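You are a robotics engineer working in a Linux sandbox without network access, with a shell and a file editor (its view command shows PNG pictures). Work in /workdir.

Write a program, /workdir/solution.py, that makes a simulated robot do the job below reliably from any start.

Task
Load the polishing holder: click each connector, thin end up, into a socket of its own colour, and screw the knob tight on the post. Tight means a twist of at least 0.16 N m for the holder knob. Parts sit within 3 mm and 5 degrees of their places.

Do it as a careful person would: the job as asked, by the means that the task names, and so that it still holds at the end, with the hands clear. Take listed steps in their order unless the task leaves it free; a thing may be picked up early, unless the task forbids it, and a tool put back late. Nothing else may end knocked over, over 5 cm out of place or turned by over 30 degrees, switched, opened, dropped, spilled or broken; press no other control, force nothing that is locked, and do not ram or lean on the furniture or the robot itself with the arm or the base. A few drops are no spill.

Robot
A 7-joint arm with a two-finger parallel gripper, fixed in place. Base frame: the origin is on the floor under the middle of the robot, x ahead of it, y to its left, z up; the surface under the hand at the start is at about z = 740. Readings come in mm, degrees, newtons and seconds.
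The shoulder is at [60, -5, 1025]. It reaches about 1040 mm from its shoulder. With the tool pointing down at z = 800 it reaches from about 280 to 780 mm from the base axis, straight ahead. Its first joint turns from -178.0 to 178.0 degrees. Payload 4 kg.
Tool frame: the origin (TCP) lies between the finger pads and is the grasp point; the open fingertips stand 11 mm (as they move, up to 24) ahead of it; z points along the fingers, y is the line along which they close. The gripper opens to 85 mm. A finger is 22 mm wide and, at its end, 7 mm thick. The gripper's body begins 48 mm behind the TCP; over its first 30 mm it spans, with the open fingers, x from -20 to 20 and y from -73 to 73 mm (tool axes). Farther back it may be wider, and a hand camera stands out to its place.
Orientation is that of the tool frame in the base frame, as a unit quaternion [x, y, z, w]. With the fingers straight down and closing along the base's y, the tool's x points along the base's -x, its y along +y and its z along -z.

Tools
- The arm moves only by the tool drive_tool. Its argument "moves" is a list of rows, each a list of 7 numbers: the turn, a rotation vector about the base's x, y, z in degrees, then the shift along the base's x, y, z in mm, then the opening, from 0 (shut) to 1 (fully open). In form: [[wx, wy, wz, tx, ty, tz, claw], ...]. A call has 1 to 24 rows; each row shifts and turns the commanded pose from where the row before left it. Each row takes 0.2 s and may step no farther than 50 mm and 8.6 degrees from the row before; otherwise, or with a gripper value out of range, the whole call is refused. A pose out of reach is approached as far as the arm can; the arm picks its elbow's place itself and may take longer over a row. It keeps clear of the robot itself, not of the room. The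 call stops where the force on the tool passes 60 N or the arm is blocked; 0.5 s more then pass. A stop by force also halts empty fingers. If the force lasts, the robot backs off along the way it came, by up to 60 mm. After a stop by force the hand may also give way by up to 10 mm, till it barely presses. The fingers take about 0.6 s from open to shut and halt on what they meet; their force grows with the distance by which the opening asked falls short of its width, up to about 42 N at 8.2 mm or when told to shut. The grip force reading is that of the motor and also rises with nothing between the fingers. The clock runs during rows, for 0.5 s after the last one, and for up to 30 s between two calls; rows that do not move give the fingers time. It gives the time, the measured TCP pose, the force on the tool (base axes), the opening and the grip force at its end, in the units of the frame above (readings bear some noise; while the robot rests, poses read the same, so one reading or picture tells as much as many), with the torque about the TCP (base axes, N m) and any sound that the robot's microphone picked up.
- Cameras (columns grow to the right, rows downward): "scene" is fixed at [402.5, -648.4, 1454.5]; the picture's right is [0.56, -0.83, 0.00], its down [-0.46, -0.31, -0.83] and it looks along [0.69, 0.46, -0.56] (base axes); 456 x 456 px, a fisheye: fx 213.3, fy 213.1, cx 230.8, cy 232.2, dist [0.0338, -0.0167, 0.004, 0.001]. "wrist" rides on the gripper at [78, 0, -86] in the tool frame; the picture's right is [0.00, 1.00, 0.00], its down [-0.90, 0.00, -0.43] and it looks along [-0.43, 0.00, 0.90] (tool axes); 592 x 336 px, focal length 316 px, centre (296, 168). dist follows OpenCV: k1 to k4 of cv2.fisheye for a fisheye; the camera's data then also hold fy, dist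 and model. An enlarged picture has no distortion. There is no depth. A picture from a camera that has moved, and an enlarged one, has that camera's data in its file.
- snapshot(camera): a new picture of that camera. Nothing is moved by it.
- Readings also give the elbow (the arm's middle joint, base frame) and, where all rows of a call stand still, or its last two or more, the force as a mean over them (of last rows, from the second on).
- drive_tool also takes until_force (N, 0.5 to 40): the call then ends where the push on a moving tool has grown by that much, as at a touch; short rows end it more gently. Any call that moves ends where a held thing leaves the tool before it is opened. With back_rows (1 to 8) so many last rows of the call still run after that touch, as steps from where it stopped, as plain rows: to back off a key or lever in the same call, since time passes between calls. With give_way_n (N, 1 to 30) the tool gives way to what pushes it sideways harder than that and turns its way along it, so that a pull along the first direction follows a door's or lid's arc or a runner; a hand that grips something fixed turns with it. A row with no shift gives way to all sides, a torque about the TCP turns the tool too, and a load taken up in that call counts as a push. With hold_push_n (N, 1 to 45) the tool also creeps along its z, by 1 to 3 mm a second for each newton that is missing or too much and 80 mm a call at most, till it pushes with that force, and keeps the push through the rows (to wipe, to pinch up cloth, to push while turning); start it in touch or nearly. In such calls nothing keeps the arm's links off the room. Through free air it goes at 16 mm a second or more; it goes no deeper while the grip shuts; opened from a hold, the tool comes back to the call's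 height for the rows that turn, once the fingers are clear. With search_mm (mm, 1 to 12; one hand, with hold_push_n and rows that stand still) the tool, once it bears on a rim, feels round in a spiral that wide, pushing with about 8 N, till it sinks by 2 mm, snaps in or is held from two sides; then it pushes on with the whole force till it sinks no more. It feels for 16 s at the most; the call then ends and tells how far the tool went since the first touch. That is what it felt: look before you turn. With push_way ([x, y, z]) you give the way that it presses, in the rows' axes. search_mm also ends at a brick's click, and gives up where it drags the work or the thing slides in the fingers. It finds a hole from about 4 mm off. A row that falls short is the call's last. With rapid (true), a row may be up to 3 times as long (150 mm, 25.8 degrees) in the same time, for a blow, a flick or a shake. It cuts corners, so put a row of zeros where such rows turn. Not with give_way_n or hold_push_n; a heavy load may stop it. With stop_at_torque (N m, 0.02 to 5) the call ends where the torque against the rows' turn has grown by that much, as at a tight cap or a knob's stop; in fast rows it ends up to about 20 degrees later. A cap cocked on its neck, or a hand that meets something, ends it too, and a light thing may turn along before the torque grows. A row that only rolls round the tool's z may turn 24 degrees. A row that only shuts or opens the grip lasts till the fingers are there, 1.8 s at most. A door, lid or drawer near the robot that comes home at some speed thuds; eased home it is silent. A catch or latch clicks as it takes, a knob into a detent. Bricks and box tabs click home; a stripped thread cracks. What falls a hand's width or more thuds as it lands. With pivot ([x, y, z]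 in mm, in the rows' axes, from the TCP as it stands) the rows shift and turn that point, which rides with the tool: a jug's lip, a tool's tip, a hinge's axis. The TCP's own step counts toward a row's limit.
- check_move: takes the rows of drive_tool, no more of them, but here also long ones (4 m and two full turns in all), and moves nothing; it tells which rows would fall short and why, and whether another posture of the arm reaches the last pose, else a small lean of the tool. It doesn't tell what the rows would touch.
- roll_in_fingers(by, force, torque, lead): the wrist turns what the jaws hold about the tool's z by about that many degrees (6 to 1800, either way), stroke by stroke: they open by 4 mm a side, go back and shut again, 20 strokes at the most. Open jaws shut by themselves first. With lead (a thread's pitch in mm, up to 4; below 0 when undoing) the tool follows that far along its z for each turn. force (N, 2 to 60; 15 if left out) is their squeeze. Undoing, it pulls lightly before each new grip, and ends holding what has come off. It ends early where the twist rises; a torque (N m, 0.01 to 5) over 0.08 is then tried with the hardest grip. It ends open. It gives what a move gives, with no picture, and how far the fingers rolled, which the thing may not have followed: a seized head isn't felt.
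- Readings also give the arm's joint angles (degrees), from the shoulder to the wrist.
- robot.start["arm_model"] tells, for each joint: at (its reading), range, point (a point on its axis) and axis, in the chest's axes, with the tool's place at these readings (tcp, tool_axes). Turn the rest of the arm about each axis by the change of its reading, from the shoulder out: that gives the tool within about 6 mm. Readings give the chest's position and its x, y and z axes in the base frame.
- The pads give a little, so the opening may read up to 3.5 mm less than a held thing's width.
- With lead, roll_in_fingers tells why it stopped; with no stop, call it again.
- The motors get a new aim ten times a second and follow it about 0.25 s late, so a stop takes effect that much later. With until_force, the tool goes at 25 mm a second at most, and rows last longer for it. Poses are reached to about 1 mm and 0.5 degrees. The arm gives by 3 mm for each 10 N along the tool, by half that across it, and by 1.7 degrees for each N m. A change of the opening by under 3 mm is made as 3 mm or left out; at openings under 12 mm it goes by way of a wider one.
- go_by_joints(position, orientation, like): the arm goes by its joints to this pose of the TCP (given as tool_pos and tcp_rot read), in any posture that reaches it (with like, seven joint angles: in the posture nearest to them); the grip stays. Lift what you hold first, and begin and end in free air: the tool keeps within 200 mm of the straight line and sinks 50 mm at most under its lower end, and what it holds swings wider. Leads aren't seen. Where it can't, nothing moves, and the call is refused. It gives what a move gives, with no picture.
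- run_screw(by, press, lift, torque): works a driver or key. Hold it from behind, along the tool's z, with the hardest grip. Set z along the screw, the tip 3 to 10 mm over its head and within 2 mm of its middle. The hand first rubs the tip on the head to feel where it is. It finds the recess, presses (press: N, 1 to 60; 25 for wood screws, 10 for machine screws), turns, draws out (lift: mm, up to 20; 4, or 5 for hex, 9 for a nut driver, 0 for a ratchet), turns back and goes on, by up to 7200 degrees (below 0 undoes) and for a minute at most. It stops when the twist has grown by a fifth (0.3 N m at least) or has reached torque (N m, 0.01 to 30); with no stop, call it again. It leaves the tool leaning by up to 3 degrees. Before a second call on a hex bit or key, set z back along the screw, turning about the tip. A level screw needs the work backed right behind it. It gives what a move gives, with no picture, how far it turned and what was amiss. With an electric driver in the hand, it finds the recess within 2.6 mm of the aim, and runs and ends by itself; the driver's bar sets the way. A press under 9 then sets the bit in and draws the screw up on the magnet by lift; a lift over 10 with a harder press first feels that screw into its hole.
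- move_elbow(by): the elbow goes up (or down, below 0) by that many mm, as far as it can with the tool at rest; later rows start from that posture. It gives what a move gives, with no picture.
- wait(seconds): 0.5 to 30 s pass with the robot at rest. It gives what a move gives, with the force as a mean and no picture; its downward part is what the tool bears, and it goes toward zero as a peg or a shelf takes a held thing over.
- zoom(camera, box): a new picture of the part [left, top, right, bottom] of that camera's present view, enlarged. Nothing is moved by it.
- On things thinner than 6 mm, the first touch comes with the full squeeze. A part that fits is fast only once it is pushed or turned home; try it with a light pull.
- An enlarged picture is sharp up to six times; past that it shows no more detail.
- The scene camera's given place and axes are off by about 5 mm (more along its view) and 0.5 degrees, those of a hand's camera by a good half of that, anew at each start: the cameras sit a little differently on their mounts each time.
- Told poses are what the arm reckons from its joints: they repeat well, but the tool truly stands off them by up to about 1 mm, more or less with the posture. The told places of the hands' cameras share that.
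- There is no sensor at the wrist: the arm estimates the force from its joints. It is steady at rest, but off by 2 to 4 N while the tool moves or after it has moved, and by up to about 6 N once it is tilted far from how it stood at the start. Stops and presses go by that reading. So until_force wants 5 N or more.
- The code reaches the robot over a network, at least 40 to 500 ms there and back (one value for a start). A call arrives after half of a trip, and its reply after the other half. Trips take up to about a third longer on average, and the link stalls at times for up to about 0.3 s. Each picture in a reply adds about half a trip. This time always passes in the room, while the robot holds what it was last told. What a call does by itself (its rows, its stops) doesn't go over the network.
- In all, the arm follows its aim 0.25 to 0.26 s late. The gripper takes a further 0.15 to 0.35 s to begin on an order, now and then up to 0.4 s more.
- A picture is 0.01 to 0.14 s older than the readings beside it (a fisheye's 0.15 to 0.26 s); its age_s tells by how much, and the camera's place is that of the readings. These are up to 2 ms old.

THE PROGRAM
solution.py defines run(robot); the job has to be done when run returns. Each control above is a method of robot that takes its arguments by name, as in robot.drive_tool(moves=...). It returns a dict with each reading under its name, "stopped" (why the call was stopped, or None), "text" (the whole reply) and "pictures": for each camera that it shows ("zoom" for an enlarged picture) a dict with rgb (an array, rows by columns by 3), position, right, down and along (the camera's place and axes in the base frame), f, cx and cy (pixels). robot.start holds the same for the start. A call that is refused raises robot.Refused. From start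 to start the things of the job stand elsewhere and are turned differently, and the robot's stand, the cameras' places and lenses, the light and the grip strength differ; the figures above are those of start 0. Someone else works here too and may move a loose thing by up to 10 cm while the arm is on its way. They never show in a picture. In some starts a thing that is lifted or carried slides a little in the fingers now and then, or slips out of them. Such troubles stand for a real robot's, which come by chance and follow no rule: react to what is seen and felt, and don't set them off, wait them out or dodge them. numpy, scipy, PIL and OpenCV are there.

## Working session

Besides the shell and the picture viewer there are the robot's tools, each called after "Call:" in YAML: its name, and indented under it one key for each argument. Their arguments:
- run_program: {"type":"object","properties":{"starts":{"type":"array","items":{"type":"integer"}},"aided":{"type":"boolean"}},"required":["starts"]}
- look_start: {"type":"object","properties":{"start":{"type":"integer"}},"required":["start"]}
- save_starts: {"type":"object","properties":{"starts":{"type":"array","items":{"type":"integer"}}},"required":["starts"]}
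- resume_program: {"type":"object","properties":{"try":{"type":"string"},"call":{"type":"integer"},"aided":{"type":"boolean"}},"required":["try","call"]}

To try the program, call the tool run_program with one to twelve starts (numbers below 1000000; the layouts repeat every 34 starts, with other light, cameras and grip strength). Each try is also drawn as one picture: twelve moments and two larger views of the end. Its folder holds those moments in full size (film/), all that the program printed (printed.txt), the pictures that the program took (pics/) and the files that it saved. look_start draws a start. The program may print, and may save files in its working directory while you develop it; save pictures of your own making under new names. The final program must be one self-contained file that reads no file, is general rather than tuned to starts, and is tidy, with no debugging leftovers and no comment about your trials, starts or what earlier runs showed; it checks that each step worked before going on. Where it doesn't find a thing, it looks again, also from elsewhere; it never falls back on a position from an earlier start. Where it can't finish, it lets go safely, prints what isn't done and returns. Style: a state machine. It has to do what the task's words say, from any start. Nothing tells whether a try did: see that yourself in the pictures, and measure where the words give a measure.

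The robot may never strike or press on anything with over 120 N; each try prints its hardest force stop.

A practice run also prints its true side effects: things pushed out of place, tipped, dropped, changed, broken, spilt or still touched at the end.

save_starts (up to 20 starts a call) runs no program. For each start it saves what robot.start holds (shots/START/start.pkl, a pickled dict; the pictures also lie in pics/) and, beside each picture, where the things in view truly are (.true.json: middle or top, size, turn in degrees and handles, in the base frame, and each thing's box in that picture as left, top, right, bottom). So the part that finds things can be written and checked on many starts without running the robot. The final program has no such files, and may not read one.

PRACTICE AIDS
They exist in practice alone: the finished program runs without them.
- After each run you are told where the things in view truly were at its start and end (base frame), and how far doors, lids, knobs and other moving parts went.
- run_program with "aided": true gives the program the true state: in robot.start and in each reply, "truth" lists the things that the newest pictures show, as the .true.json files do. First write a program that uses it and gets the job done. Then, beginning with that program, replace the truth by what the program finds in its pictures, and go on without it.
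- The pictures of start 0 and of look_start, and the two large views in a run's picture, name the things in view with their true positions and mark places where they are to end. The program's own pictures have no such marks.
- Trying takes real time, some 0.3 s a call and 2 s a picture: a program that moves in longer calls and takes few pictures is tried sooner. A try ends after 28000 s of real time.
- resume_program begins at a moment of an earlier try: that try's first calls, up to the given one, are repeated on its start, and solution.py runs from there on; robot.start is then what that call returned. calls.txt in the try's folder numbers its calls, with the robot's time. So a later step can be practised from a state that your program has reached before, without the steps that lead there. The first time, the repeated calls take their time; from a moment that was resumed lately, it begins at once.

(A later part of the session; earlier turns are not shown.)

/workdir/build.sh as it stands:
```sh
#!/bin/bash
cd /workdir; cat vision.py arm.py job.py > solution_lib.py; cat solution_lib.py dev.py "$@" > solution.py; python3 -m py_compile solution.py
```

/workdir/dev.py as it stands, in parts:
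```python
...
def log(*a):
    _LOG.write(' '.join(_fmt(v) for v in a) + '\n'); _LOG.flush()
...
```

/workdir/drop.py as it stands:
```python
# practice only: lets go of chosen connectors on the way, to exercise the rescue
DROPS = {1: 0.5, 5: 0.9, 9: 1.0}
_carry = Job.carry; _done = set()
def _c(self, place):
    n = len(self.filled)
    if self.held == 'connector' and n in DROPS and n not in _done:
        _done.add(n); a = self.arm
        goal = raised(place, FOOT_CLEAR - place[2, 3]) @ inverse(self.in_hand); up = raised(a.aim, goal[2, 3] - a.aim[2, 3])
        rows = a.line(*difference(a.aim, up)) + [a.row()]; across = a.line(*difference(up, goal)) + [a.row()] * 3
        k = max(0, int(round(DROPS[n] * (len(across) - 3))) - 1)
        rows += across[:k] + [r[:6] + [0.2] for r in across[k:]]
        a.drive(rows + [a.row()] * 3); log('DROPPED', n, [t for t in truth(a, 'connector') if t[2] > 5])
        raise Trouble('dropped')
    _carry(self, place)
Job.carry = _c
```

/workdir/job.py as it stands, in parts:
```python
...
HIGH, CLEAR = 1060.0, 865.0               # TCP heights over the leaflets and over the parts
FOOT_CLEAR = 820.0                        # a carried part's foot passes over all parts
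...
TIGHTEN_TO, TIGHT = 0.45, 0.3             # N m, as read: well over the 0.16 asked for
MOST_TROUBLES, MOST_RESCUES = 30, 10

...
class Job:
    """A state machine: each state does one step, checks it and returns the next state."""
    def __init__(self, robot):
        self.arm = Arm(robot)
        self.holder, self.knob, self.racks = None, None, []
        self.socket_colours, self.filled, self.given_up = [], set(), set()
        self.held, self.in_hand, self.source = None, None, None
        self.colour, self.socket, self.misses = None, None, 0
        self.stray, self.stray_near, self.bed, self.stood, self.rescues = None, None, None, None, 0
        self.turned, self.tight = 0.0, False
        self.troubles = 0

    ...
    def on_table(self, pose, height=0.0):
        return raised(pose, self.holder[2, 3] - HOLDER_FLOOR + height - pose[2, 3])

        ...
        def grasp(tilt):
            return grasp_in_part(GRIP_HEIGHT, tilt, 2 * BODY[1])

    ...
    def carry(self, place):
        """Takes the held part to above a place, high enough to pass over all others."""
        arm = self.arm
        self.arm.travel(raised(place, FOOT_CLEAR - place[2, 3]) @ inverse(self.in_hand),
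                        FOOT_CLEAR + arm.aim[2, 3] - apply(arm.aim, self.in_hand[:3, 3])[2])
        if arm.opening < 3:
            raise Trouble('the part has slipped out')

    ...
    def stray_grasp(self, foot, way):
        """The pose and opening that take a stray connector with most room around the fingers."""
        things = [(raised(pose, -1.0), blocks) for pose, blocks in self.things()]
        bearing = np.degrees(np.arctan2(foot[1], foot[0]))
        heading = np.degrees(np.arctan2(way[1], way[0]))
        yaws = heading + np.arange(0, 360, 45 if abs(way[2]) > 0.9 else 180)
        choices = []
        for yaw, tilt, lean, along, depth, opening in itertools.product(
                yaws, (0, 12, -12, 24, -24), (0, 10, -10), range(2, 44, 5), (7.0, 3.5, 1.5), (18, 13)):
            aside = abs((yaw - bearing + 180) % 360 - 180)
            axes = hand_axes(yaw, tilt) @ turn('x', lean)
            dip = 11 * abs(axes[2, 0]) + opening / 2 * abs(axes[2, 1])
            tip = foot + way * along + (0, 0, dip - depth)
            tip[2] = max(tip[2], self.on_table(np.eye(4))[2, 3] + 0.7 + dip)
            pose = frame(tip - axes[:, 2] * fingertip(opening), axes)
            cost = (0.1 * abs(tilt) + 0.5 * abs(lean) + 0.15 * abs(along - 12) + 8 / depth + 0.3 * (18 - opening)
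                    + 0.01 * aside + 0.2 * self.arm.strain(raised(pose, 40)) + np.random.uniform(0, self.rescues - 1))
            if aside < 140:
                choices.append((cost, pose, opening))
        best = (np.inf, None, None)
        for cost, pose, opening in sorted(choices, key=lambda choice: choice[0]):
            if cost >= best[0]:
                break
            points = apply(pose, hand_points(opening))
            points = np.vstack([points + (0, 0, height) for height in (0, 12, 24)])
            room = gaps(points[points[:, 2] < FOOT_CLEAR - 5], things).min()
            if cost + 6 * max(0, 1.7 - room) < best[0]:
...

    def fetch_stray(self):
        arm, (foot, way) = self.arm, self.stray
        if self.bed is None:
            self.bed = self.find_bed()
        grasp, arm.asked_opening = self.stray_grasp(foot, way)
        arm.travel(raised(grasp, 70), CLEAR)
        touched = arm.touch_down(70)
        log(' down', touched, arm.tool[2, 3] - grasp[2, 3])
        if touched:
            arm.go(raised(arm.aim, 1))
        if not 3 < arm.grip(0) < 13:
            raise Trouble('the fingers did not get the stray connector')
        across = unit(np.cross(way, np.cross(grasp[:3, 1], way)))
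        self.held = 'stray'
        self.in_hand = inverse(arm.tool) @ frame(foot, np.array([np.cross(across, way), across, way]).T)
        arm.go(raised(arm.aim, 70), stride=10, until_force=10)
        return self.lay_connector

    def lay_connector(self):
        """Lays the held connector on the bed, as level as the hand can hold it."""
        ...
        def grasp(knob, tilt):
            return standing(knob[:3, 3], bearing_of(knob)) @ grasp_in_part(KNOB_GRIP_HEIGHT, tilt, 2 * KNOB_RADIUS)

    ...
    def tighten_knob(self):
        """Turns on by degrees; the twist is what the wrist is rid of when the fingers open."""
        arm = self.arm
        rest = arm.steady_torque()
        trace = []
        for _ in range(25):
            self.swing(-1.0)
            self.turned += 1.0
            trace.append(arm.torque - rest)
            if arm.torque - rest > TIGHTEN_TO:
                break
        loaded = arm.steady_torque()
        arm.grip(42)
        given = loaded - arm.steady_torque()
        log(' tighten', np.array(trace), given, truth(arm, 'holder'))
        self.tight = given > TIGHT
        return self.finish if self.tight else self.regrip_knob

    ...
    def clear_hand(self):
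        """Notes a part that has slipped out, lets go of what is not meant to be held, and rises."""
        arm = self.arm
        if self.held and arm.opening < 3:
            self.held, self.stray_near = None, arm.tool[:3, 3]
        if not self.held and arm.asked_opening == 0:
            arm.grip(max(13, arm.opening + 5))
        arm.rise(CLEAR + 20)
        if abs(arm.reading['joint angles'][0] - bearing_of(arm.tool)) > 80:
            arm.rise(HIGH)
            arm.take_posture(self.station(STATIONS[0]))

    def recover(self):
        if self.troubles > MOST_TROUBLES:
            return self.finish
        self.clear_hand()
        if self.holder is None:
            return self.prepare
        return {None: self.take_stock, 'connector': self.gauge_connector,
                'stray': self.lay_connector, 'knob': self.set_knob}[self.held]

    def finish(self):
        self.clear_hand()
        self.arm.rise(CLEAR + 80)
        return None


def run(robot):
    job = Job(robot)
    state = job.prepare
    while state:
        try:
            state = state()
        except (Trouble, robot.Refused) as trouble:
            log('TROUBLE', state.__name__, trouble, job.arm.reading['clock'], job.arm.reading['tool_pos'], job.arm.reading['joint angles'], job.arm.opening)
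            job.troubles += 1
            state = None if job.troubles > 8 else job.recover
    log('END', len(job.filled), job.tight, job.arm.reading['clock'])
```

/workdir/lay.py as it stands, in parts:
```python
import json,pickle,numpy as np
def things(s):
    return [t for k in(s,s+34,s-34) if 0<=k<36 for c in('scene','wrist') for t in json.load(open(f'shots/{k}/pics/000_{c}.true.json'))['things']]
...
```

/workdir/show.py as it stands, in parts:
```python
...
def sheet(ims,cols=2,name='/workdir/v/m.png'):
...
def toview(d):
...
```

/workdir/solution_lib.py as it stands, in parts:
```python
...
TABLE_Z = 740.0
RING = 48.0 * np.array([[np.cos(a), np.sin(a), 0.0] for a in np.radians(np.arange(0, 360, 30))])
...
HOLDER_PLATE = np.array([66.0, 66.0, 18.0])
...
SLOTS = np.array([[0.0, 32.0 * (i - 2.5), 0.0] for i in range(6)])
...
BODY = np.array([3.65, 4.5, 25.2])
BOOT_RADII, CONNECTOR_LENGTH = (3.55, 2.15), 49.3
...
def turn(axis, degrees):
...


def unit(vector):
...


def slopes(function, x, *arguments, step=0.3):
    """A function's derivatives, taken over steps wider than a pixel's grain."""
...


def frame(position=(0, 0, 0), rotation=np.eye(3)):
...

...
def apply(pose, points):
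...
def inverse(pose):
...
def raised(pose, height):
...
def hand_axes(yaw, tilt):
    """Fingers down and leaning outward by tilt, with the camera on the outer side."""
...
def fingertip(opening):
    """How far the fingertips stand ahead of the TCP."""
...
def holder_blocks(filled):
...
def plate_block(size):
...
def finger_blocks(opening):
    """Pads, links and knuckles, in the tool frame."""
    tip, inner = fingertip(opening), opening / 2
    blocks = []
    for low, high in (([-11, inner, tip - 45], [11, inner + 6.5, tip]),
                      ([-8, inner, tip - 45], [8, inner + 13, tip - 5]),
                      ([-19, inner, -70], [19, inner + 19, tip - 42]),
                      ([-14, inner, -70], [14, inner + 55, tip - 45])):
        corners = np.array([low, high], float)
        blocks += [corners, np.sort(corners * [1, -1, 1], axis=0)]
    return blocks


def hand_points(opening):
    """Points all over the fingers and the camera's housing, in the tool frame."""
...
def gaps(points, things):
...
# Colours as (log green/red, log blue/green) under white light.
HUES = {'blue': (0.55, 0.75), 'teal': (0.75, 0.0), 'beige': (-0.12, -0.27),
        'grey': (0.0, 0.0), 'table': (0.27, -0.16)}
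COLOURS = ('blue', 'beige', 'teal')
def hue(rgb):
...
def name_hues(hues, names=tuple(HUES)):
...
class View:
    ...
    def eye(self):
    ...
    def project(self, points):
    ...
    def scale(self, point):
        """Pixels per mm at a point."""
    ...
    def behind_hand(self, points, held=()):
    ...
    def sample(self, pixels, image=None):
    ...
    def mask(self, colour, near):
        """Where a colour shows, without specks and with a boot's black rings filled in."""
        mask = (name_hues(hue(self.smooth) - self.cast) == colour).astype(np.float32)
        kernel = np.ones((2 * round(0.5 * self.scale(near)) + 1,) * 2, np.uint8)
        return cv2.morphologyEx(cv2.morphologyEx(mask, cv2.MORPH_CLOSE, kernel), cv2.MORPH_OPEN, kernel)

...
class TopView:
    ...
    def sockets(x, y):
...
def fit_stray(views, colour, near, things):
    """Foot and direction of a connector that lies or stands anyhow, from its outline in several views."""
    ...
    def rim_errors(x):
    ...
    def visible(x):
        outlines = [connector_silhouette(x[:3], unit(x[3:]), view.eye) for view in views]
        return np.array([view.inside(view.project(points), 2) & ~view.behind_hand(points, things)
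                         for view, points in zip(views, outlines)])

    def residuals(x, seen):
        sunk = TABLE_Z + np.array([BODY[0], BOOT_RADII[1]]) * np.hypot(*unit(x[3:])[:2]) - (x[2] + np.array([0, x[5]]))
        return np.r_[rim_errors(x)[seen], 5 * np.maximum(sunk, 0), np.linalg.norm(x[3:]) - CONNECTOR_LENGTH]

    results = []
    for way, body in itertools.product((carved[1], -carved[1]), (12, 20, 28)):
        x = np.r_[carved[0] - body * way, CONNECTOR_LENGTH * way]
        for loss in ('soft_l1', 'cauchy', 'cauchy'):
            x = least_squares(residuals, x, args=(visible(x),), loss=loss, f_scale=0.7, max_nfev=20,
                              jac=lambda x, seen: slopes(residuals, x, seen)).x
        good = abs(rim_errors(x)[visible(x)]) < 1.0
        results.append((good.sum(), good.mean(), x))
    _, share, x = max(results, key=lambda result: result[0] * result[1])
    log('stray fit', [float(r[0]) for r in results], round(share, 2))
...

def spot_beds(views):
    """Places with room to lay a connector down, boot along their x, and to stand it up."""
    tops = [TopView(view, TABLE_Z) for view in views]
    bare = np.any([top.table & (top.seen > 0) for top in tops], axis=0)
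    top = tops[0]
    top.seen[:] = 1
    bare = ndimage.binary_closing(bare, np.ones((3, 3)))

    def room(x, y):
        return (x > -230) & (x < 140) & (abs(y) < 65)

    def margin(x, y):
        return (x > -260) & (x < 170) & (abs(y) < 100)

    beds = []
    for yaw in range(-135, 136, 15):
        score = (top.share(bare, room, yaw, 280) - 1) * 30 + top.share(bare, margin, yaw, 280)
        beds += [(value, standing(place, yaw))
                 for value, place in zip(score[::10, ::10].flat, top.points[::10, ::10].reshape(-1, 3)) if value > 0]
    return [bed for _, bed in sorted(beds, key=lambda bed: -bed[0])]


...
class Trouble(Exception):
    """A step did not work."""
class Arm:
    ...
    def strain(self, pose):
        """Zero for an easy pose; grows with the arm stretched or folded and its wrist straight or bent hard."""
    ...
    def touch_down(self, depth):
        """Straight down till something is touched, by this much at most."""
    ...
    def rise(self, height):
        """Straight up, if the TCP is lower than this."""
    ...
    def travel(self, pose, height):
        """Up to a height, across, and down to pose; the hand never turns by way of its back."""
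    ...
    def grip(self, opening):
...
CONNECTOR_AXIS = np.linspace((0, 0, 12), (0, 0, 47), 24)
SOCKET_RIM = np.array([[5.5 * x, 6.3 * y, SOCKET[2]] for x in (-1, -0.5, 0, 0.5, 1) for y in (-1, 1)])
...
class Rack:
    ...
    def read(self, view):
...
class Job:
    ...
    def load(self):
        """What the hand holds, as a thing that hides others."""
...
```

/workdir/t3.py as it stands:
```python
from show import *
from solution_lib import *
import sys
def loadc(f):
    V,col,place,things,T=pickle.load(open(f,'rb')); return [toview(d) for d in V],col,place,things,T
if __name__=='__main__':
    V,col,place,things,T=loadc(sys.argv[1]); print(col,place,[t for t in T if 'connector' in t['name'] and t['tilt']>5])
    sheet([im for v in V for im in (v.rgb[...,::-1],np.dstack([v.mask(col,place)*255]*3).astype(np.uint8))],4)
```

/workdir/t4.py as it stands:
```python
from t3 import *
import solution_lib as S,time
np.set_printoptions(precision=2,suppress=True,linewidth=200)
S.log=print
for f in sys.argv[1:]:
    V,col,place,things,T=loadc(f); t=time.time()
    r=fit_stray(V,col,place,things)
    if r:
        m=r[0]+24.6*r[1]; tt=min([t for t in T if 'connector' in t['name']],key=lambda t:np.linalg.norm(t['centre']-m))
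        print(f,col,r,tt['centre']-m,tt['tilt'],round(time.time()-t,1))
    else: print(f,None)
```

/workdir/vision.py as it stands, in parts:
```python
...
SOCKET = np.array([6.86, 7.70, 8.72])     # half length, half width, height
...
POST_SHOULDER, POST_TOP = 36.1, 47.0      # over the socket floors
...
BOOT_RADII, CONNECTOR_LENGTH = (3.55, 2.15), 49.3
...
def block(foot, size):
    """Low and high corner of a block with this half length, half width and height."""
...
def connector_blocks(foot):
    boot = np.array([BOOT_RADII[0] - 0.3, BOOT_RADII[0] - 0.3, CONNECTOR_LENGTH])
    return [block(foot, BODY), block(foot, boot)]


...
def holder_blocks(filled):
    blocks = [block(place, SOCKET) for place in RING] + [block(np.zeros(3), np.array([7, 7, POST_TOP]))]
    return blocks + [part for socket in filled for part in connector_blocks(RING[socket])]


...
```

View /workdir/v/m.png

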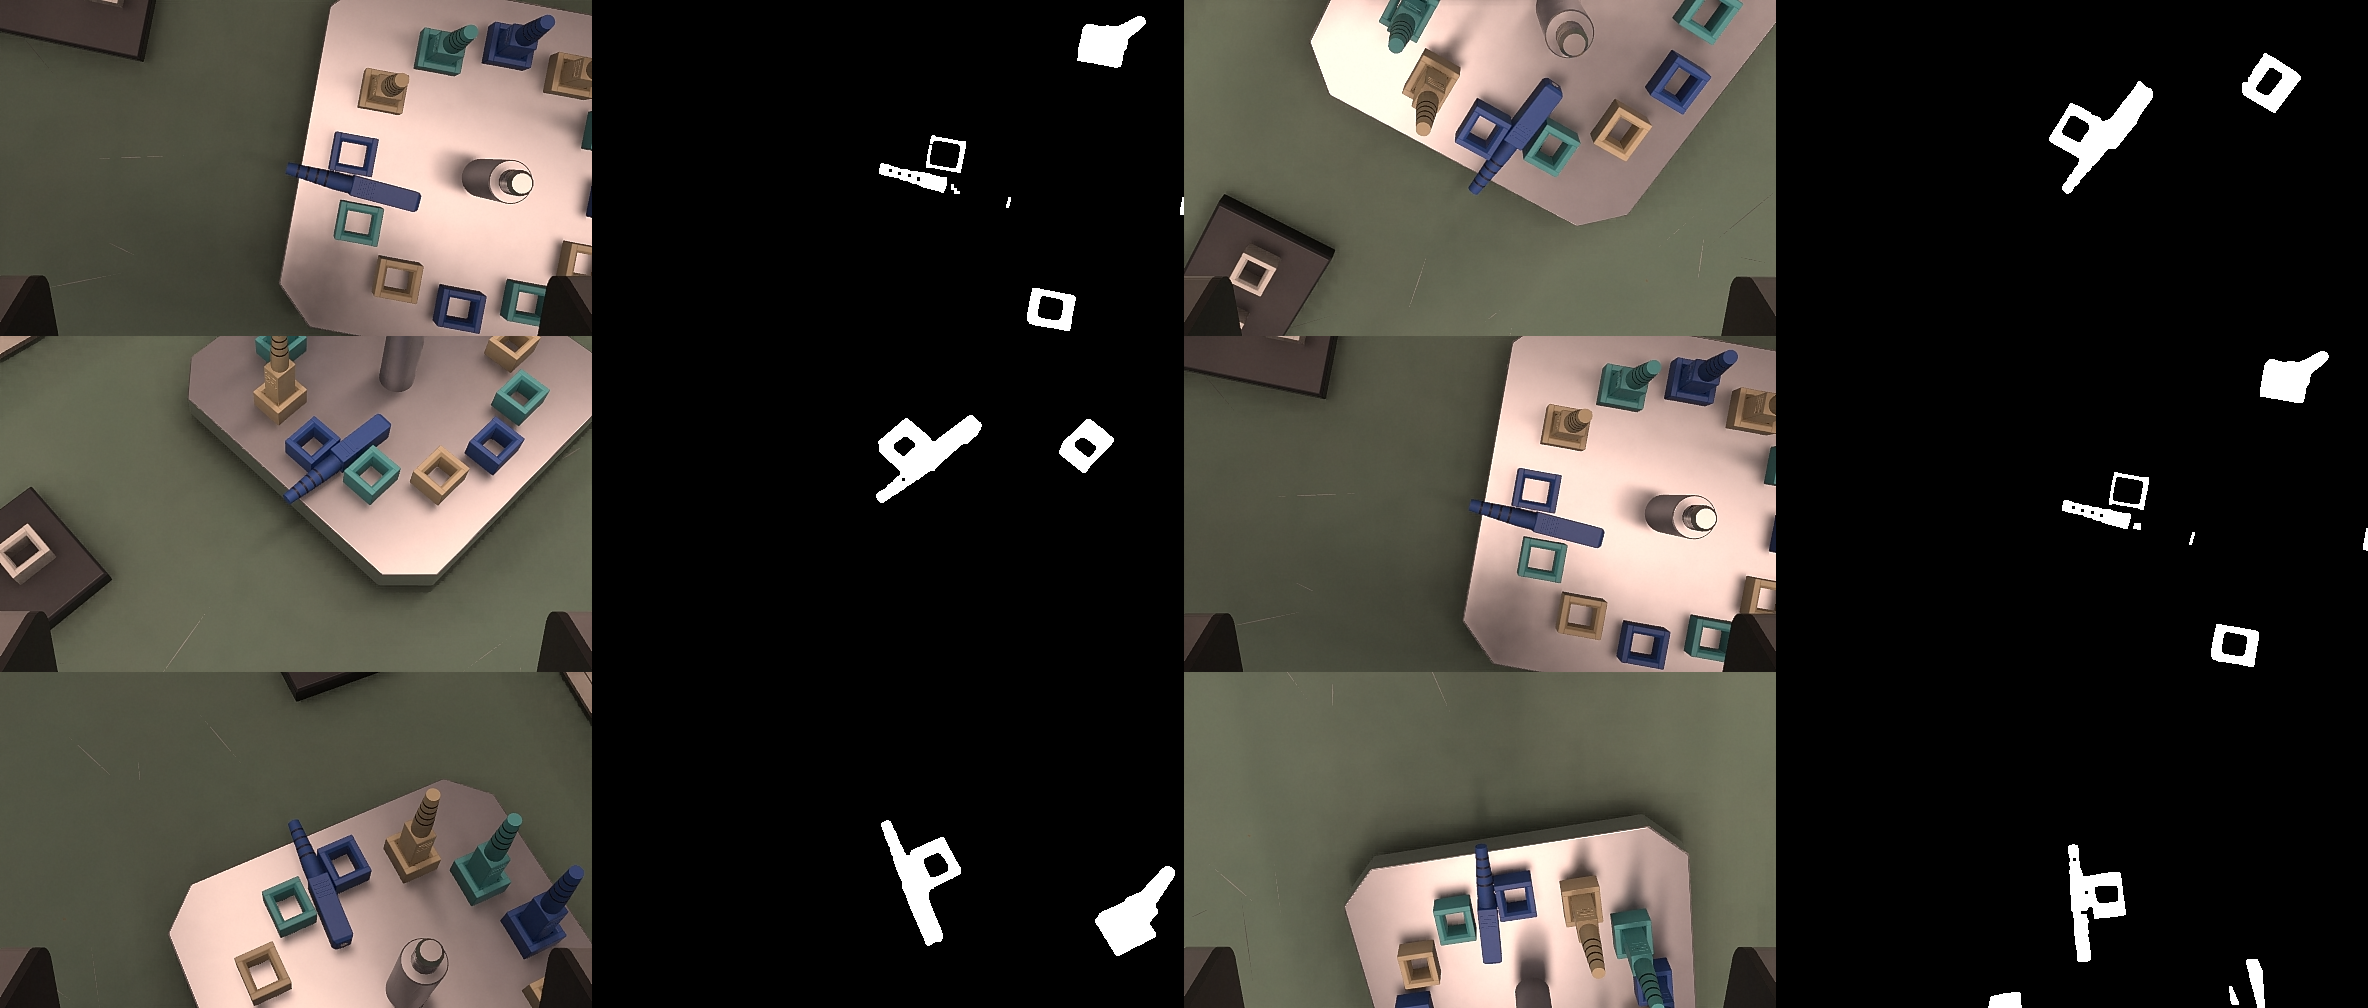

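```bash
cd /workdir && cat > t5.py <<'E'
from t3 import *
np.set_printoptions(precision=2,suppress=True,linewidth=200)
import matplotlib; matplotlib.use('Agg'); import matplotlib.pyplot as plt
E
python3 -c "import matplotlib" 2>&1 | tail -1
cat > t5.py <<'E'
from t3 import *
np.set_printoptions(precision=2,suppress=True,linewidth=200)
# hue scatter of all pixels (log density) for several carve sets
ims=[]
for f in ['runs/017_start1/carve5.pkl','runs/017_start10/carve1.pkl','runs/017_start10/carve5.pkl','runs/017_start10/carve8.pkl','runs/016_start5/carve1.pkl','runs/017_start1/carve1.pkl']:
    V,col,place,things,T=loadc(f)
    h=np.vstack([(hue(v.smooth)-v.cast).reshape(-1,2) for v in V])
    H=np.histogram2d(h[:,1],h[:,0],bins=250,range=[[-.7,1.3],[-.6,1.4]])[0]
    im=cv2.applyColorMap((255*np.log1p(H)/np.log1p(H.max())).astype(np.uint8),cv2.COLORMAP_JET); im=cv2.resize(im,None,fx=2,fy=2,interpolation=0)
    for n,(a,b) in HUES.items(): cv2.putText(im,'+'+n,(int((a+.6)*250)-5,int((b+.7)*250)+4),0,.45,(255,255,255))
    ims.append(im)
sheet(ims,3)
E
python3 t5.py
```

```text
ModuleNotFoundError: No module named 'matplotlib'
```

View /workdir/v/m.png

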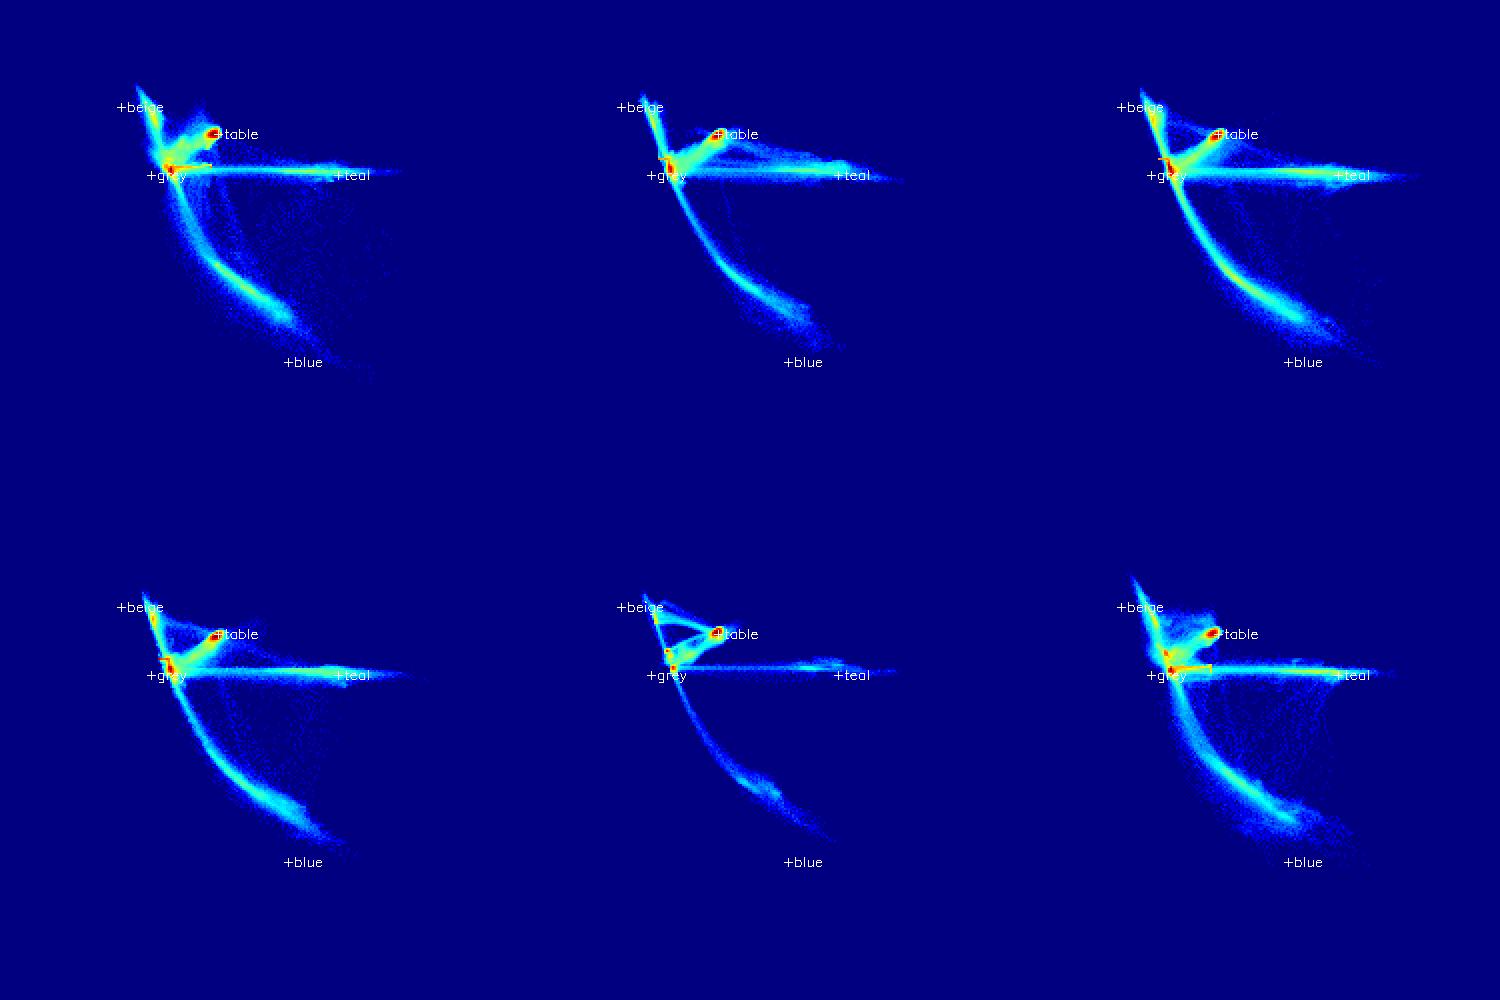

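```bash
cd /workdir && python3 - <<'E'
s=open('vision.py').read()
s=s.replace("""HUES = {'blue': (0.55, 0.75), 'teal': (0.75, 0.0), 'beige': (-0.12, -0.27),
        'grey': (0.0, 0.0), 'table': (0.27, -0.16)}""","""HUES = {'blue': (0.3, 0.42), 'teal': (0.6, 0.0), 'beige': (-0.01, -0.24),
        'grey': (0.07, -0.04), 'table': (0.27, -0.16)}""")
s=s.replace("mask = (name_hues(hue(self.smooth) - self.cast) == colour).astype(np.float32)","mask = ((name_hues(hue(self.smooth) - self.cast) == colour) & (self.smooth.min(-1) < 235)).astype(np.float32)")
s=s.replace("""                      ([-14, inner, -70], [14, inner + 55, tip - 45])):""","""                      ([-14, inner, -70], [14, inner + 33, tip - 45]),
                      ([-14, inner, -70], [14, inner + 45, tip - 55]),
                      ([-14, inner, -70], [14, inner + 60, tip - 66])):""")
a=s.index("    results = []\n    for way, body"); b=s.index("def spot_beds")
s=s[:a]+'''    def merit(x):
        """How much of the outline lies on the colour's rim, less what lacks the colour or is inside a thing."""
        errors = rim_errors(x)[visible(x)]
        inside = gaps(np.linspace(x[:3], x[:3] + x[3:], 20), things) < 0
        return (np.sum(abs(errors) < 1) - np.sum(errors > 2)) / (30 * len(views)) - inside.mean()

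    middle, axis = carved
    results = []
    for way, body in itertools.product((axis, -axis), (10, 20, 30, 40)):
        x = np.r_[middle - body * way, CONNECTOR_LENGTH * way]
        for loss in ('soft_l1', 'cauchy', 'cauchy'):
            x = least_squares(residuals, x, args=(visible(x),), loss=loss, f_scale=0.7, max_nfev=20,
                              jac=lambda x, seen: slopes(residuals, x, seen)).x
        results.append(x)
    x = max(results, key=merit)
    log('stray fit', np.array([merit(x) for x in results]))
    return (x[:3], unit(x[3:])) if merit(x) > 0.33 else None


'''+s[b:]
open('vision.py','w').write(s)
E
./build.sh drop.py; python3 t4.py runs/017*/carve* | cut -c1-170
cat > t6.py <<'E'
from show import *
from solution_lib import *
import solution_lib as S, collections
np.set_printoptions(precision=2,suppress=True,linewidth=200)
R=collections.defaultdict(list)
for run in sorted(glob.glob('runs/01[3-7]*')):
    D=load(run); out=[]
    for d in D:
        if d['kind']=='rack_outline' and d['match']>.6:
            v=toview(d); 
            if v.scale(d['pose'][:3,3])<1.4: continue
            for p in SLOTS:
                P=apply(d['pose'],CONNECTOR_AXIS+p); px=v.project(P); seen=v.inside(px,2)&~v.behind_hand(P)
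                if seen.mean()>=.5:
                    h=np.median(hue(v.sample(px[seen])),0)-v.cast; R[str(name_hues(h))].append(h)
    H=[d for d in D if d['kind']=='<lambda>'][1:5]
    for d in H:
        v=toview(d)
        for i,p in enumerate(RING):
            h=np.median(hue(v.sample(v.project(apply(d['pose'],SOCKET_RIM+p)))),0)-v.cast
            R['sock %d '%(i%3)+str(name_hues(h,COLOURS))].append(h)
for k,v in sorted(R.items()): print(k,len(v),np.percentile(v,[0,2,50,98,100],axis=0).T.ravel())
E
python3 t6.py
```

```text
stray fit [ 0.08 -0.03  0.07 -0.37  0.48  0.49  0.49  0.49]
runs/017_start1/carve1.pkl teal (array([688.54, 143.19, 774.46]), array([-0.89, -0.33, -0.33])) [ 0.29  0.81 -0.42] 104 3.7
stray fit [0.39 0.18 0.12 0.17 0.23 0.22 0.14 0.34]
runs/017_start1/carve10.pkl blue (array([ 625.37, -368.18,  744.37]), array([-0.06, -1.  ,  0.02])) [-19.98 188.74  27.2 ] 0 3.9
stray fit [0.84 0.83 0.84 0.83 0.47 0.42 0.44 0.46]
runs/017_start1/carve11.pkl beige (array([519.66,  89.82, 747.29]), array([ 0.78,  0.62, -0.08])) [ 0.06  0.03 -1.34] 90 2.8
stray fit [0.87 0.86 0.87 0.85 0.52 0.52 0.52 0.5 ]
runs/017_start1/carve12.pkl beige (array([430.68,  19.32, 746.46]), array([-0.26, -0.96, -0.05])) [-0.28  0.4  -1.31] 90 3.0
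stray fit [0.4  0.47 0.33 0.34 0.81 0.82 0.82 0.81]
runs/017_start1/carve13.pkl beige (array([431.37,  17.85, 740.43]), array([-0.  ,  0.01,  1.  ])) [-0.35  0.93 -0.03] 0 2.6
stray fit [1.   1.   0.99 1.   0.42 0.41 0.51 0.5 ]
runs/017_start1/carve2.pkl teal (array([429.41,  21.46, 745.41]), array([-0.27, -0.96, -0.01])) [-0.7   0.2  -1.13] 90 2.4
stray fit [0.73 0.73 0.73 0.73 0.41 0.41 0.35 0.33]
runs/017_start1/carve3.pkl teal (array([430.16,  21.26, 740.03]), array([0.01, 0.02, 1.  ])) [-0.42  1.24  0.38] 0 2.5
stray fit [ 0.36  0.4   0.37  0.21 -0.09  0.56  0.58  0.58]
runs/017_start1/carve4.pkl blue (array([624.07, 141.7 , 762.45]), array([-0.05,  1.  , -0.  ])) [-0.82 -0.27 -0.44] 90 3.7
stray fit [ 0.11  0.43  0.46  0.39  0.62  0.61  0.6  -0.19]
runs/017_start1/carve5.pkl blue (array([623.21, 141.7 , 762.59]), array([-0.03,  1.  , -0.01])) [-0.5  -0.29 -0.42] 90 3.4
stray fit [0.28 0.4  0.4  0.4  0.49 0.56 0.56 0.56]
runs/017_start1/carve6.pkl blue (array([622.35, 140.97, 762.9 ]), array([-0.  ,  1.  , -0.01])) [-0.26  0.43 -0.66] 90 4.0
stray fit [-0.26  0.36  0.18  0.07 -0.44  0.55  0.55  0.52]
runs/017_start1/carve7.pkl blue (array([622.65, 141.02, 763.47]), array([-0.01,  1.  , -0.03])) [-0.4   0.39 -0.71] 90 3.8
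stray fit [0.32 0.31 0.33 0.33 0.57 0.57 0.56 0.08]
runs/017_start1/carve8.pkl blue (array([622.17, 140.75, 762.8 ]), array([ 0.  ,  1.  , -0.01])) [-0.23  0.65 -0.51] 90 3.6
stray fit [ 0.23  0.37  0.39 -0.24  0.53  0.57  0.54 -0.03]
runs/017_start1/carve9.pkl blue (array([622.57, 139.95, 762.17]), array([0.01, 1.  , 0.01])) [-0.69  0.45 -0.34] 90 4.2
stray fit [0.65 0.65 0.65 0.65 0.41 0.47 0.47 0.35]
runs/017_start10/carve1.pkl teal (array([592.99, -73.72, 739.6 ]), array([-0.  ,  0.01,  1.  ])) [-0.95 -0.52  0.8 ] 0 2.7
stray fit [0.74 0.72 0.74 0.72 0.35 0.37 0.39 0.44]
runs/017_start10/carve10.pkl beige (array([569.8 , 321.73, 740.03]), array([ 0.02, -0.02,  1.  ])) [-0.18 -1.36  0.38] 0 2.4
stray fit [0.94 0.96 0.96 0.96 0.48 0.48 0.48 0.46]
runs/017_start10/carve2.pkl teal (array([574.46, 315.32, 745.29]), array([ 0.52, -0.85, -0.01])) [-0.36 -1.38 -0.94] 90 2.4
stray fit [0.71 0.76 0.71 0.71 0.41 0.44 0.44 0.29]
runs/017_start10/carve3.pkl teal (array([575.23, 316.82, 739.93]), array([ 0.01, -0.  ,  1.  ])) [-0.49 -0.73  0.47] 0 2.2
stray fit [-0.33  0.29 -0.14  0.05  0.57  0.57  0.53  0.54]
runs/017_start10/carve4.pkl blue (array([561.08,  21.2 , 761.81]), array([-0.02, -1.  , -0.  ])) [-1.48 -0.61  0.2 ] 90 3.8
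stray fit [0.58 0.58 0.58 0.58 0.23 0.24 0.18 0.3 ]
runs/017_start10/carve5.pkl blue (array([545.48,  18.91, 762.72]), array([ 0.69, -0.73, -0.02])) [-1.38 -1.03 -0.18] 90 4.0
stray fit [0.96 0.98 0.96 0.97 0.34 0.44 0.32 0.38]
runs/017_start10/carve6.pkl blue (array([570.51, 318.87, 745.47]), array([ 0.5 , -0.86, -0.02])) [-0.89 -0.62 -1.05] 90 2.6
stray fit [0.74 0.73 0.77 0.69 0.44 0.37 0.44 0.38]
runs/017_start10/carve7.pkl blue (array([571.3 , 320.62, 739.71]), array([-0., -0.,  1.])) [-0.23 -0.53  0.69] 0 2.8
stray fit [ 0.35 -0.14  0.28  0.07  0.66  0.76  0.19  0.8 ]
runs/017_start10/carve8.pkl beige (array([527.09,  25.4 , 774.85]), array([-0.11,  0.95, -0.31])) [-1.35 -0.65 -0.29] 108 4.0
stray fit [0.99 0.99 0.99 0.99 0.48 0.46 0.48 0.46]
runs/017_start10/carve9.pkl beige (array([570.38, 320.54, 745.78]), array([ 0.55, -0.84, -0.02])) [-0.85 -0.96 -1.28] 90 2.8
beige 458 [ 0.01  0.02  0.04  0.07  0.09 -0.29 -0.28 -0.26 -0.24 -0.21]
blue 481 [0.35 0.37 0.48 0.53 0.55 0.38 0.4  0.46 0.5  0.52]
grey 567 [ 0.05  0.05  0.08  0.11  0.16 -0.11 -0.09 -0.05 -0.02 -0.  ]
sock 0 blue 304 [0.17 0.18 0.32 0.42 0.44 0.14 0.17 0.39 0.47 0.48]
sock 1 teal 304 [ 0.3   0.33  0.58  0.66  0.66 -0.06 -0.04 -0.02 -0.01 -0.  ]
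sock 2 beige 304 [ 0.    0.01  0.02  0.06  0.11 -0.25 -0.24 -0.22 -0.13 -0.12]
table 37 [ 0.18  0.18  0.27  0.29  0.3  -0.18 -0.18 -0.16 -0.11 -0.1 ]
teal 411 [ 0.59  0.63  0.72  0.76  0.77 -0.07 -0.06 -0.04 -0.02 -0.01]
```

```bash
cd /workdir && python3 - <<'E'
s=open('vision.py').read()
s=s.replace("if merit(x) > 0.33 else None","if merit(x) > 0.42 else None")
s+='''

def stray_grasps(foot, way, floor):
    """Yields hand poses and openings that get a connector between the pads, each with a cost."""
    heights = np.arange(1, CONNECTOR_LENGTH, 2)
    axis, firmness = foot + heights[:, None] * way, np.where(heights < BODY[2], 2.0, 0.7)
    bearing, heading = np.degrees(np.arctan2((foot[1], way[1]), (foot[0], way[0])))
    for yaw in heading + np.arange(0, 360, 45 if abs(way[2]) > 0.9 else 180):
        aside = abs((yaw - bearing + 180) % 360 - 180)
        for tilt, lean, opening in itertools.product((0, 12, -12, 24, -24), (0, 10, -10), (18, 13)) if aside < 140 else ():
            axes = hand_axes(yaw, tilt) @ turn('x', lean)
            dip = 11 * abs(axes[2, 0]) + opening / 2 * abs(axes[2, 1])
            for along, depth in itertools.product(range(-6, 52, 3), (7.0, 3.5, 1.5)):
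                tip = foot + way * along + (0, 0, dip - depth)
                tip[2] = max(tip[2], floor + 0.7 + dip)
                x, y, z = ((axis - tip) @ axes).T
                hold = firmness @ (np.clip((1 - z) / 4, 0, 1) * (abs(x) < 10) * (z > -30))
                if hold > 2 and abs(y[(abs(x) < 10) & (z < 1)]).max() < opening / 2 - 3:
                    cost = 40 / hold + 0.1 * abs(tilt) + 0.4 * abs(lean) + 0.3 * (18 - opening) + 0.01 * aside
                    yield cost, frame(tip - axes[:, 2] * fingertip(opening), axes), opening
'''
open('vision.py','w').write(s)
s=open('job.py').read()
a=s.index("        things = [(raised(pose, -1.0), blocks)"); b=s.index("    def fetch_stray")
s=s[:a]+'''        things = [(raised(pose, -1.0), blocks) for pose, blocks in self.things()]
        hands = {opening: hand_points(opening) for opening in (13, 18)}
        best = (np.inf, None, None)
        for cost, pose, opening in sorted(stray_grasps(foot, way, self.on_table(np.eye(4))[2, 3]), key=lambda grasp: grasp[0]):
            cost += 0.2 * self.arm.strain(raised(pose, 40))
            cost += 8 * sum(np.linalg.norm((inverse(old) @ pose - np.eye(4)) * [40, 40, 40, 1]) < 12 for old in self.failed_grasps)
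            room = np.inf
            for height in (0, 12, 24):
                if cost + 6 * max(0, 1.7 - room) < best[0]:
                    points = apply(raised(pose, height), hands[opening])
                    room = min(room, gaps(points[points[:, 2] < FOOT_CLEAR - 5], things).min())
            if cost + 6 * max(0, 1.7 - room) < best[0]:
                best = cost + 6 * max(0, 1.7 - room), pose, opening, room
        log('grasp', best[0], best[1], best[1][:3, 2], best[2:])
        return best[1:3]

'''+s[b:]
s=s.replace("""        arm.travel(raised(grasp, 70), CLEAR)
        touched""","""        self.failed_grasps.append(grasp)
        arm.travel(raised(grasp, 70), CLEAR)
        touched""")
s=s.replace("        self.turned, self.tight = 0.0, False\n","        self.failed_grasps = []\n        self.turned, self.tight = 0.0, False\n")
open('job.py','w').write(s)
E
./build.sh drop.py; cat > t7.py <<'E'
from t3 import *
import solution_lib as S,time
np.set_printoptions(precision=2,suppress=True,linewidth=200)
S.log=lambda *a: print(*[x[:3,3] if isinstance(x,np.ndarray) and x.shape==(4,4) else x for x in a]) if a[0]=='grasp' else None
class A(Arm):
    def __init__(s): s.shoulder=np.array([60,-5,1025.])
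for f in sys.argv[1:]:
    V,col,place,things,T=loadc(f)
    r=fit_stray(V,col,place,things); t=time.time()
    j=Job.__new__(Job); j.arm=A(); j.holder=things[0][0]; j.things=lambda: things; j.failed_grasps=[]
    print(f,r)
    for k in range(2):
        g,o=j.stray_grasp(*r); j.failed_grasps.append(g); print('   along',(apply(g,(0,0,fingertip(o)))-r[0])@r[1],time.time()-t)
E
python3 t7.py runs/017_start1/carve{1,5}.pkl runs/017_start10/carve{1,4,5,8}.pkl
```

```text
runs/017_start1/carve1.pkl (array([688.54, 143.19, 774.46]), array([-0.89, -0.33, -0.33]))
grasp 12.964210653385228 [657.81 136.39 787.12] [ 0.06 -0.16 -0.98] (13, np.float64(1.630764850065134))
   along 33.12141382945265 2.8164639472961426
grasp 15.303788536463168 [660.7  128.51 787.12] [-0.06  0.16 -0.98] (13, np.float64(1.2408352028854779))
   along 33.12141382945265 6.1360673904418945
runs/017_start1/carve5.pkl (array([623.21, 141.7 , 762.59]), array([-0.03,  1.  , -0.01]))
grasp 11.162697671734003 [621.82 189.68 782.82] [ 0.  0. -1.] (18, np.float64(1.5582630830467679))
   along 48.02438485356002 5.251743316650391
grasp 11.385764379323827 [621.82 189.68 782.82] [ 0.  0. -1.] (18, np.float64(1.5582630830467679))
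   along 48.02438485356002 10.633371353149414
runs/017_start10/carve1.pkl (array([592.99, -73.72, 739.6 ]), array([-0.  ,  0.01,  1.  ]))
grasp 2.2984925067516477 [593.   -73.78 765.14] [ 0.  0. -1.] (18, np.float64(3.8286677650733907))
   along 1.4776829436412822 0.9473559856414795
grasp 2.6238787275909106 [593.   -73.78 765.14] [ 0.  0. -1.] (18, np.float64(3.8286677650733907))
   along 1.4776829436412822 2.1117944717407227
runs/017_start10/carve4.pkl (array([561.08,  21.2 , 761.81]), array([-0.02, -1.  , -0.  ]))
grasp 26.633679239074226 [556.08 -11.68 783.24] [ 0.17 -0.   -0.98] (13, np.float64(-0.9020926130334601))
   along 33.00061973171738 11.533551692962646
grasp 26.704798955323206 [556.08 -11.68 783.24] [ 0.17 -0.   -0.98] (13, np.float64(-0.9020926130334601))
   along 33.00061973171738 23.049933671951294
runs/017_start10/carve5.pkl (array([545.48,  18.91, 762.72]), array([ 0.69, -0.73, -0.02]))
grasp 18.33043740396873 [550.58  19.6  784.41] [-0.13 -0.12 -0.98] (18, np.float64(0.06763157453589486))
   along 3.04228457190083 10.481037378311157
grasp 19.158324561347825 [550.58  19.6  784.41] [-0.13 -0.12 -0.98] (18, np.float64(0.06763157453589486))
   along 3.04228457190083 20.769225597381592
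runs/017_start10/carve8.pkl (array([527.09,  25.4 , 774.85]), array([-0.11,  0.95, -0.31]))
grasp 5.17580351583775 [527.09  25.4  791.91] [ 0.  0. -1.] (18, np.float64(1.6474209371524733))
   along 2.1500420696249547 0.7213621139526367
grasp 5.25514523833257 [527.09  25.4  791.91] [ 0.  0. -1.] (18, np.float64(1.6474209371524733))
   along 2.1500420696249547 1.4620745182037354
```

```bash
cd /workdir && python3 - <<'E'
s=open('vision.py').read()
s=s.replace("""    boot = np.array([BOOT_RADII[0] - 0.3, BOOT_RADII[0] - 0.3, CONNECTOR_LENGTH])
    return [block(foot, BODY), block(foot, boot)]""","""    return [block(foot, size) for size in (BODY, np.array([3.3, 3.3, 37.0]), np.array([2.5, 2.5, CONNECTOR_LENGTH]))]""")
s=s.replace("""    blocks = [block(place, SOCKET) for place in RING] + [block(np.zeros(3), np.array([7, 7, POST_TOP]))]
""","""    post = np.array([[6.5, 6.5, POST_SHOULDER], [3.8, 3.8, POST_TOP]])
    blocks = [block(place, SOCKET) for place in RING] + [block(np.zeros(3), size) for size in post]
""")
open('vision.py','w').write(s)
s=open('job.py').read()
s=s.replace("""            cost += 8 * sum(np.linalg.norm((inverse(old) @ pose - np.eye(4)) * [40, 40, 40, 1]) < 12 for old in self.failed_grasps)
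""","""            cost += 8 * sum(np.linalg.norm(old[:3, 3] - pose[:3, 3]) < 5 for old in self.failed_grasps)
""")
open('job.py','w').write(s)
E
./build.sh; python3 t7.py runs/017_start1/carve5.pkl;  grep -h '^ hover' runs/01[3-7]*/log.txt | python3 -c "
import sys,re,numpy as np
A=[]
for l in sys.stdin:
    m=re.findall(r'\[([^\]]*)\]',l)
    if 'true' in l and len(m)>=3:
        v=[float(x) for k in m[:3] for x in k.split()]
        if len(v)==9: A.append(v)
A=np.array(A); np.set_printoptions(precision=2,suppress=True,linewidth=200); print(len(A)); print(np.percentile(A,[0,2,50,98,100],axis=0))
"; grep -h '^ hover' runs/016_start3/log.txt | head -3;  grep -h '^ hover' runs/015_start7/log.txt | head -3
```

```text
runs/017_start1/carve5.pkl (array([623.21, 141.7 , 762.59]), array([-0.03,  1.  , -0.01]))
grasp 11.162697671734003 [621.82 189.68 782.82] [ 0.  0. -1.] (18, np.float64(1.5582630830467679))
   along 48.02438485356002 5.493542671203613
grasp 15.146308159108088 [621.68 194.68 781.08] [ 0.01 -0.21 -0.98] (18, np.float64(1.1076562097414353))
   along 48.03283574784174 13.975143432617188
49
[[-0.35 -1.23  0.   -1.1  -0.16  0.   -2.32 -1.41 -1.24]
 [-0.33 -1.14 -0.   -1.04 -0.04  0.   -2.18 -1.25 -0.67]
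 [ 0.11 -0.15  0.    0.51  0.27  0.   -1.14 -0.22 -0.12]
 [ 0.53  0.89  0.    1.36  0.48  0.   -0.11  1.26  0.39]
 [ 0.53  0.91  0.    1.37  0.51  0.01  0.19  1.48  0.52]]
 hover 21 [ 0.31 -0.32  0.  ] [ 0.51  0.48 -0.  ] 0.98 9.3 31.5 true [-0.41  0.99 -0.53] tilt 1
 hover 24 [-0.29 -0.78 -0.  ] [0.54 0.31 0.  ] 0.98 9.3 31.8 true [-0.41  0.85  0.17] tilt 2
 hover 27 [ 0.13 -1.14 -0.  ] [0.62 0.35 0.  ] 0.99 9.3 31.9 true [-0.39  1.25 -0.36] tilt 2
 hover 12 [-0.65  0.31 -0.   -1.1   0.02 -0.  ] 0.98 9.2 true [-1.79  0.18 -0.2 ] tilt 2
 hover 15 [-0.58  0.71 -0.   -0.71  0.13  0.  ] 0.96 9.2 true [-2.03  0.25  0.08] tilt 1
 hover 18 [-0.59  0.77 -0.   -0.65  0.05 -0.  ] 0.99 9.2 true [-1.33  0.72  0.58] tilt 1
```

```bash
cd /workdir && cat > t8.py <<'E'
from t3 import *
import solution_lib as S
S.log=lambda *a:0
np.set_printoptions(precision=2,suppress=True,linewidth=200)
V,col,place,things,T=loadc(sys.argv[1]); r=fit_stray(V,col,place,things)
h=things[0][0]; filled=[i for i in range(12) if any(abs(b[1,2]-49.3)<.1 and np.allclose(b.mean(0)[:2],RING[i][:2]) for b in things[0][1])]
things=[(raised(h,-1),holder_blocks(filled)+[plate_block(HOLDER_PLATE)])]; print(filled,apply(inverse(h),r[0]))
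out=[]
for cost,pose,o in stray_grasps(*r,740):
    al=(apply(pose,(0,0,fingertip(o)))-r[0])@r[1]
    if al<8:
        P=apply(pose,hand_points(o)); g=gaps(P,things); k=g.argmin()
        out.append((cost+6*max(0,1.7-g[k]),cost,al,o,g[k],pose[:3,2],hand_points(o)[k],apply(inverse(h),P[k])))
for o in sorted(out,key=lambda o:o[0])[:8]: print(np.array(o[:5]),*o[5:])
E
python3 t8.py runs/017_start1/carve5.pkl
```

```text
[0, 1, 2, 10, 11] [-13.11  21.92   4.39]
[18.74  7.63 -2.99 18.   -0.15] [ 0.01 -0.21 -0.98] [  4.   -22.    19.06] [-34.86  25.75   7.26]
[18.82  9.13 -2.99 13.    0.09] [ 0.01 -0.21 -0.98] [ 14.    34.   -20.82] [22.48 38.98 44.31]
[18.97  7.85 -2.99 18.   -0.15] [ 0.01 -0.21 -0.98] [-4.   22.   19.06] [-34.86  25.75   7.26]
[19.04  9.35 -2.99 13.    0.09] [ 0.01 -0.21 -0.98] [-14.   -34.   -20.82] [22.48 38.98 44.31]
[20.71 12.37 -2.98 13.    0.31] [ 0.17  0.01 -0.98] [ -4.   -19.5   15.18] [-34.4   16.72   7.52]
[20.86 15.52 -3.   13.    0.81] [ 0.18 -0.2  -0.96] [ 11.   -13.    24.18] [-25.24  30.28  -0.19]
[20.93 12.6  -2.98 13.    0.31] [ 0.17  0.01 -0.98] [ 4.   19.5  15.18] [-34.4   16.72   7.52]
[21.08 15.74 -3.   13.    0.81] [ 0.18 -0.2  -0.96] [-11.    13.    24.18] [-25.24  30.28  -0.19]
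```

```bash
cd /workdir && python3 - <<'E'
s=open('job.py').read()
a=s.index("    def recover(self):")
s=s[:a]+'''    def recover(self):
        self.clear_hand()
        if self.holder is None:
            return self.prepare
        return {None: self.take_stock, 'connector': self.gauge_connector,
                'stray': self.lay_connector, 'knob': self.set_knob}[self.held]

    def put_down(self):
        """Puts a part that is still held back on the table."""
        self.clear_hand()
        if self.held == 'knob':
            self.carry(self.source)
            self.arm.touch_down(FOOT_CLEAR - TABLE_Z + 5)
        elif self.held:
            self.lay_connector()
        return self.withdraw

    def withdraw(self):
        """Lets go, not before a held part is down, and takes the hand clear."""
        if self.held:
            self.arm.touch_down(self.arm.aim[2, 3] - TABLE_Z)
            self.held = None
        self.clear_hand()
        self.arm.rise(CLEAR + 80)
        return self.report

    def report(self):
        missing = len(RING) - len(self.filled)
        if missing:
            print(f'Not done: {missing} of {len(RING)} connectors are not clicked into their sockets.')
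        if not self.tight:
            print('Not done: the knob is not screwed tight.')
        if self.tight and not missing:
            print('Done: all connectors are clicked in and the knob is tight.')
        log('END', len(self.filled), self.tight, self.arm.reading['clock'])

    def after_trouble(self, state):
        self.troubles += 1
        ending = {self.put_down: self.withdraw, self.withdraw: self.report}
        return ending.get(state, self.recover if self.troubles <= MOST_TROUBLES else self.put_down)


def run(robot):
    job = Job(robot)
    state = job.prepare
    while state:
        try:
            state = state()
        except (Trouble, robot.Refused) as trouble:
            print(f'{state.__name__}: {trouble}')
            log('TROUBLE', state.__name__, trouble, job.arm.reading['clock'], job.arm.reading['tool_pos'], job.arm.reading['joint angles'], job.arm.opening)
            state = job.after_trouble(state)
'''
s=s.replace("return self.finish if self.tight else self.regrip_knob","""self.tightenings += 1
        if not self.tight and self.tightenings % 5 == 0:
            raise Trouble('the knob does not get tight')
        return self.withdraw if self.tight else self.regrip_knob""")
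s=s.replace("self.turned, self.tight = 0.0, False","self.turned, self.tightenings, self.tight = 0.0, 0, False")
s=s.replace("        if not self.held and arm.asked_opening == 0:\n            arm.grip(max(13, arm.opening + 5))","        if not self.held and arm.asked_opening == 0:\n            arm.grip(max(13, arm.opening + 5))")
s=s.replace("MOST_TROUBLES, MOST_RESCUES = 30, 10","MOST_TROUBLES, MOST_RESCUES = 10, 10")
open('job.py','w').write(s)
E
./build.sh; python3 lay.py 2>/dev/null | head -0
```

```text
(no output)
```

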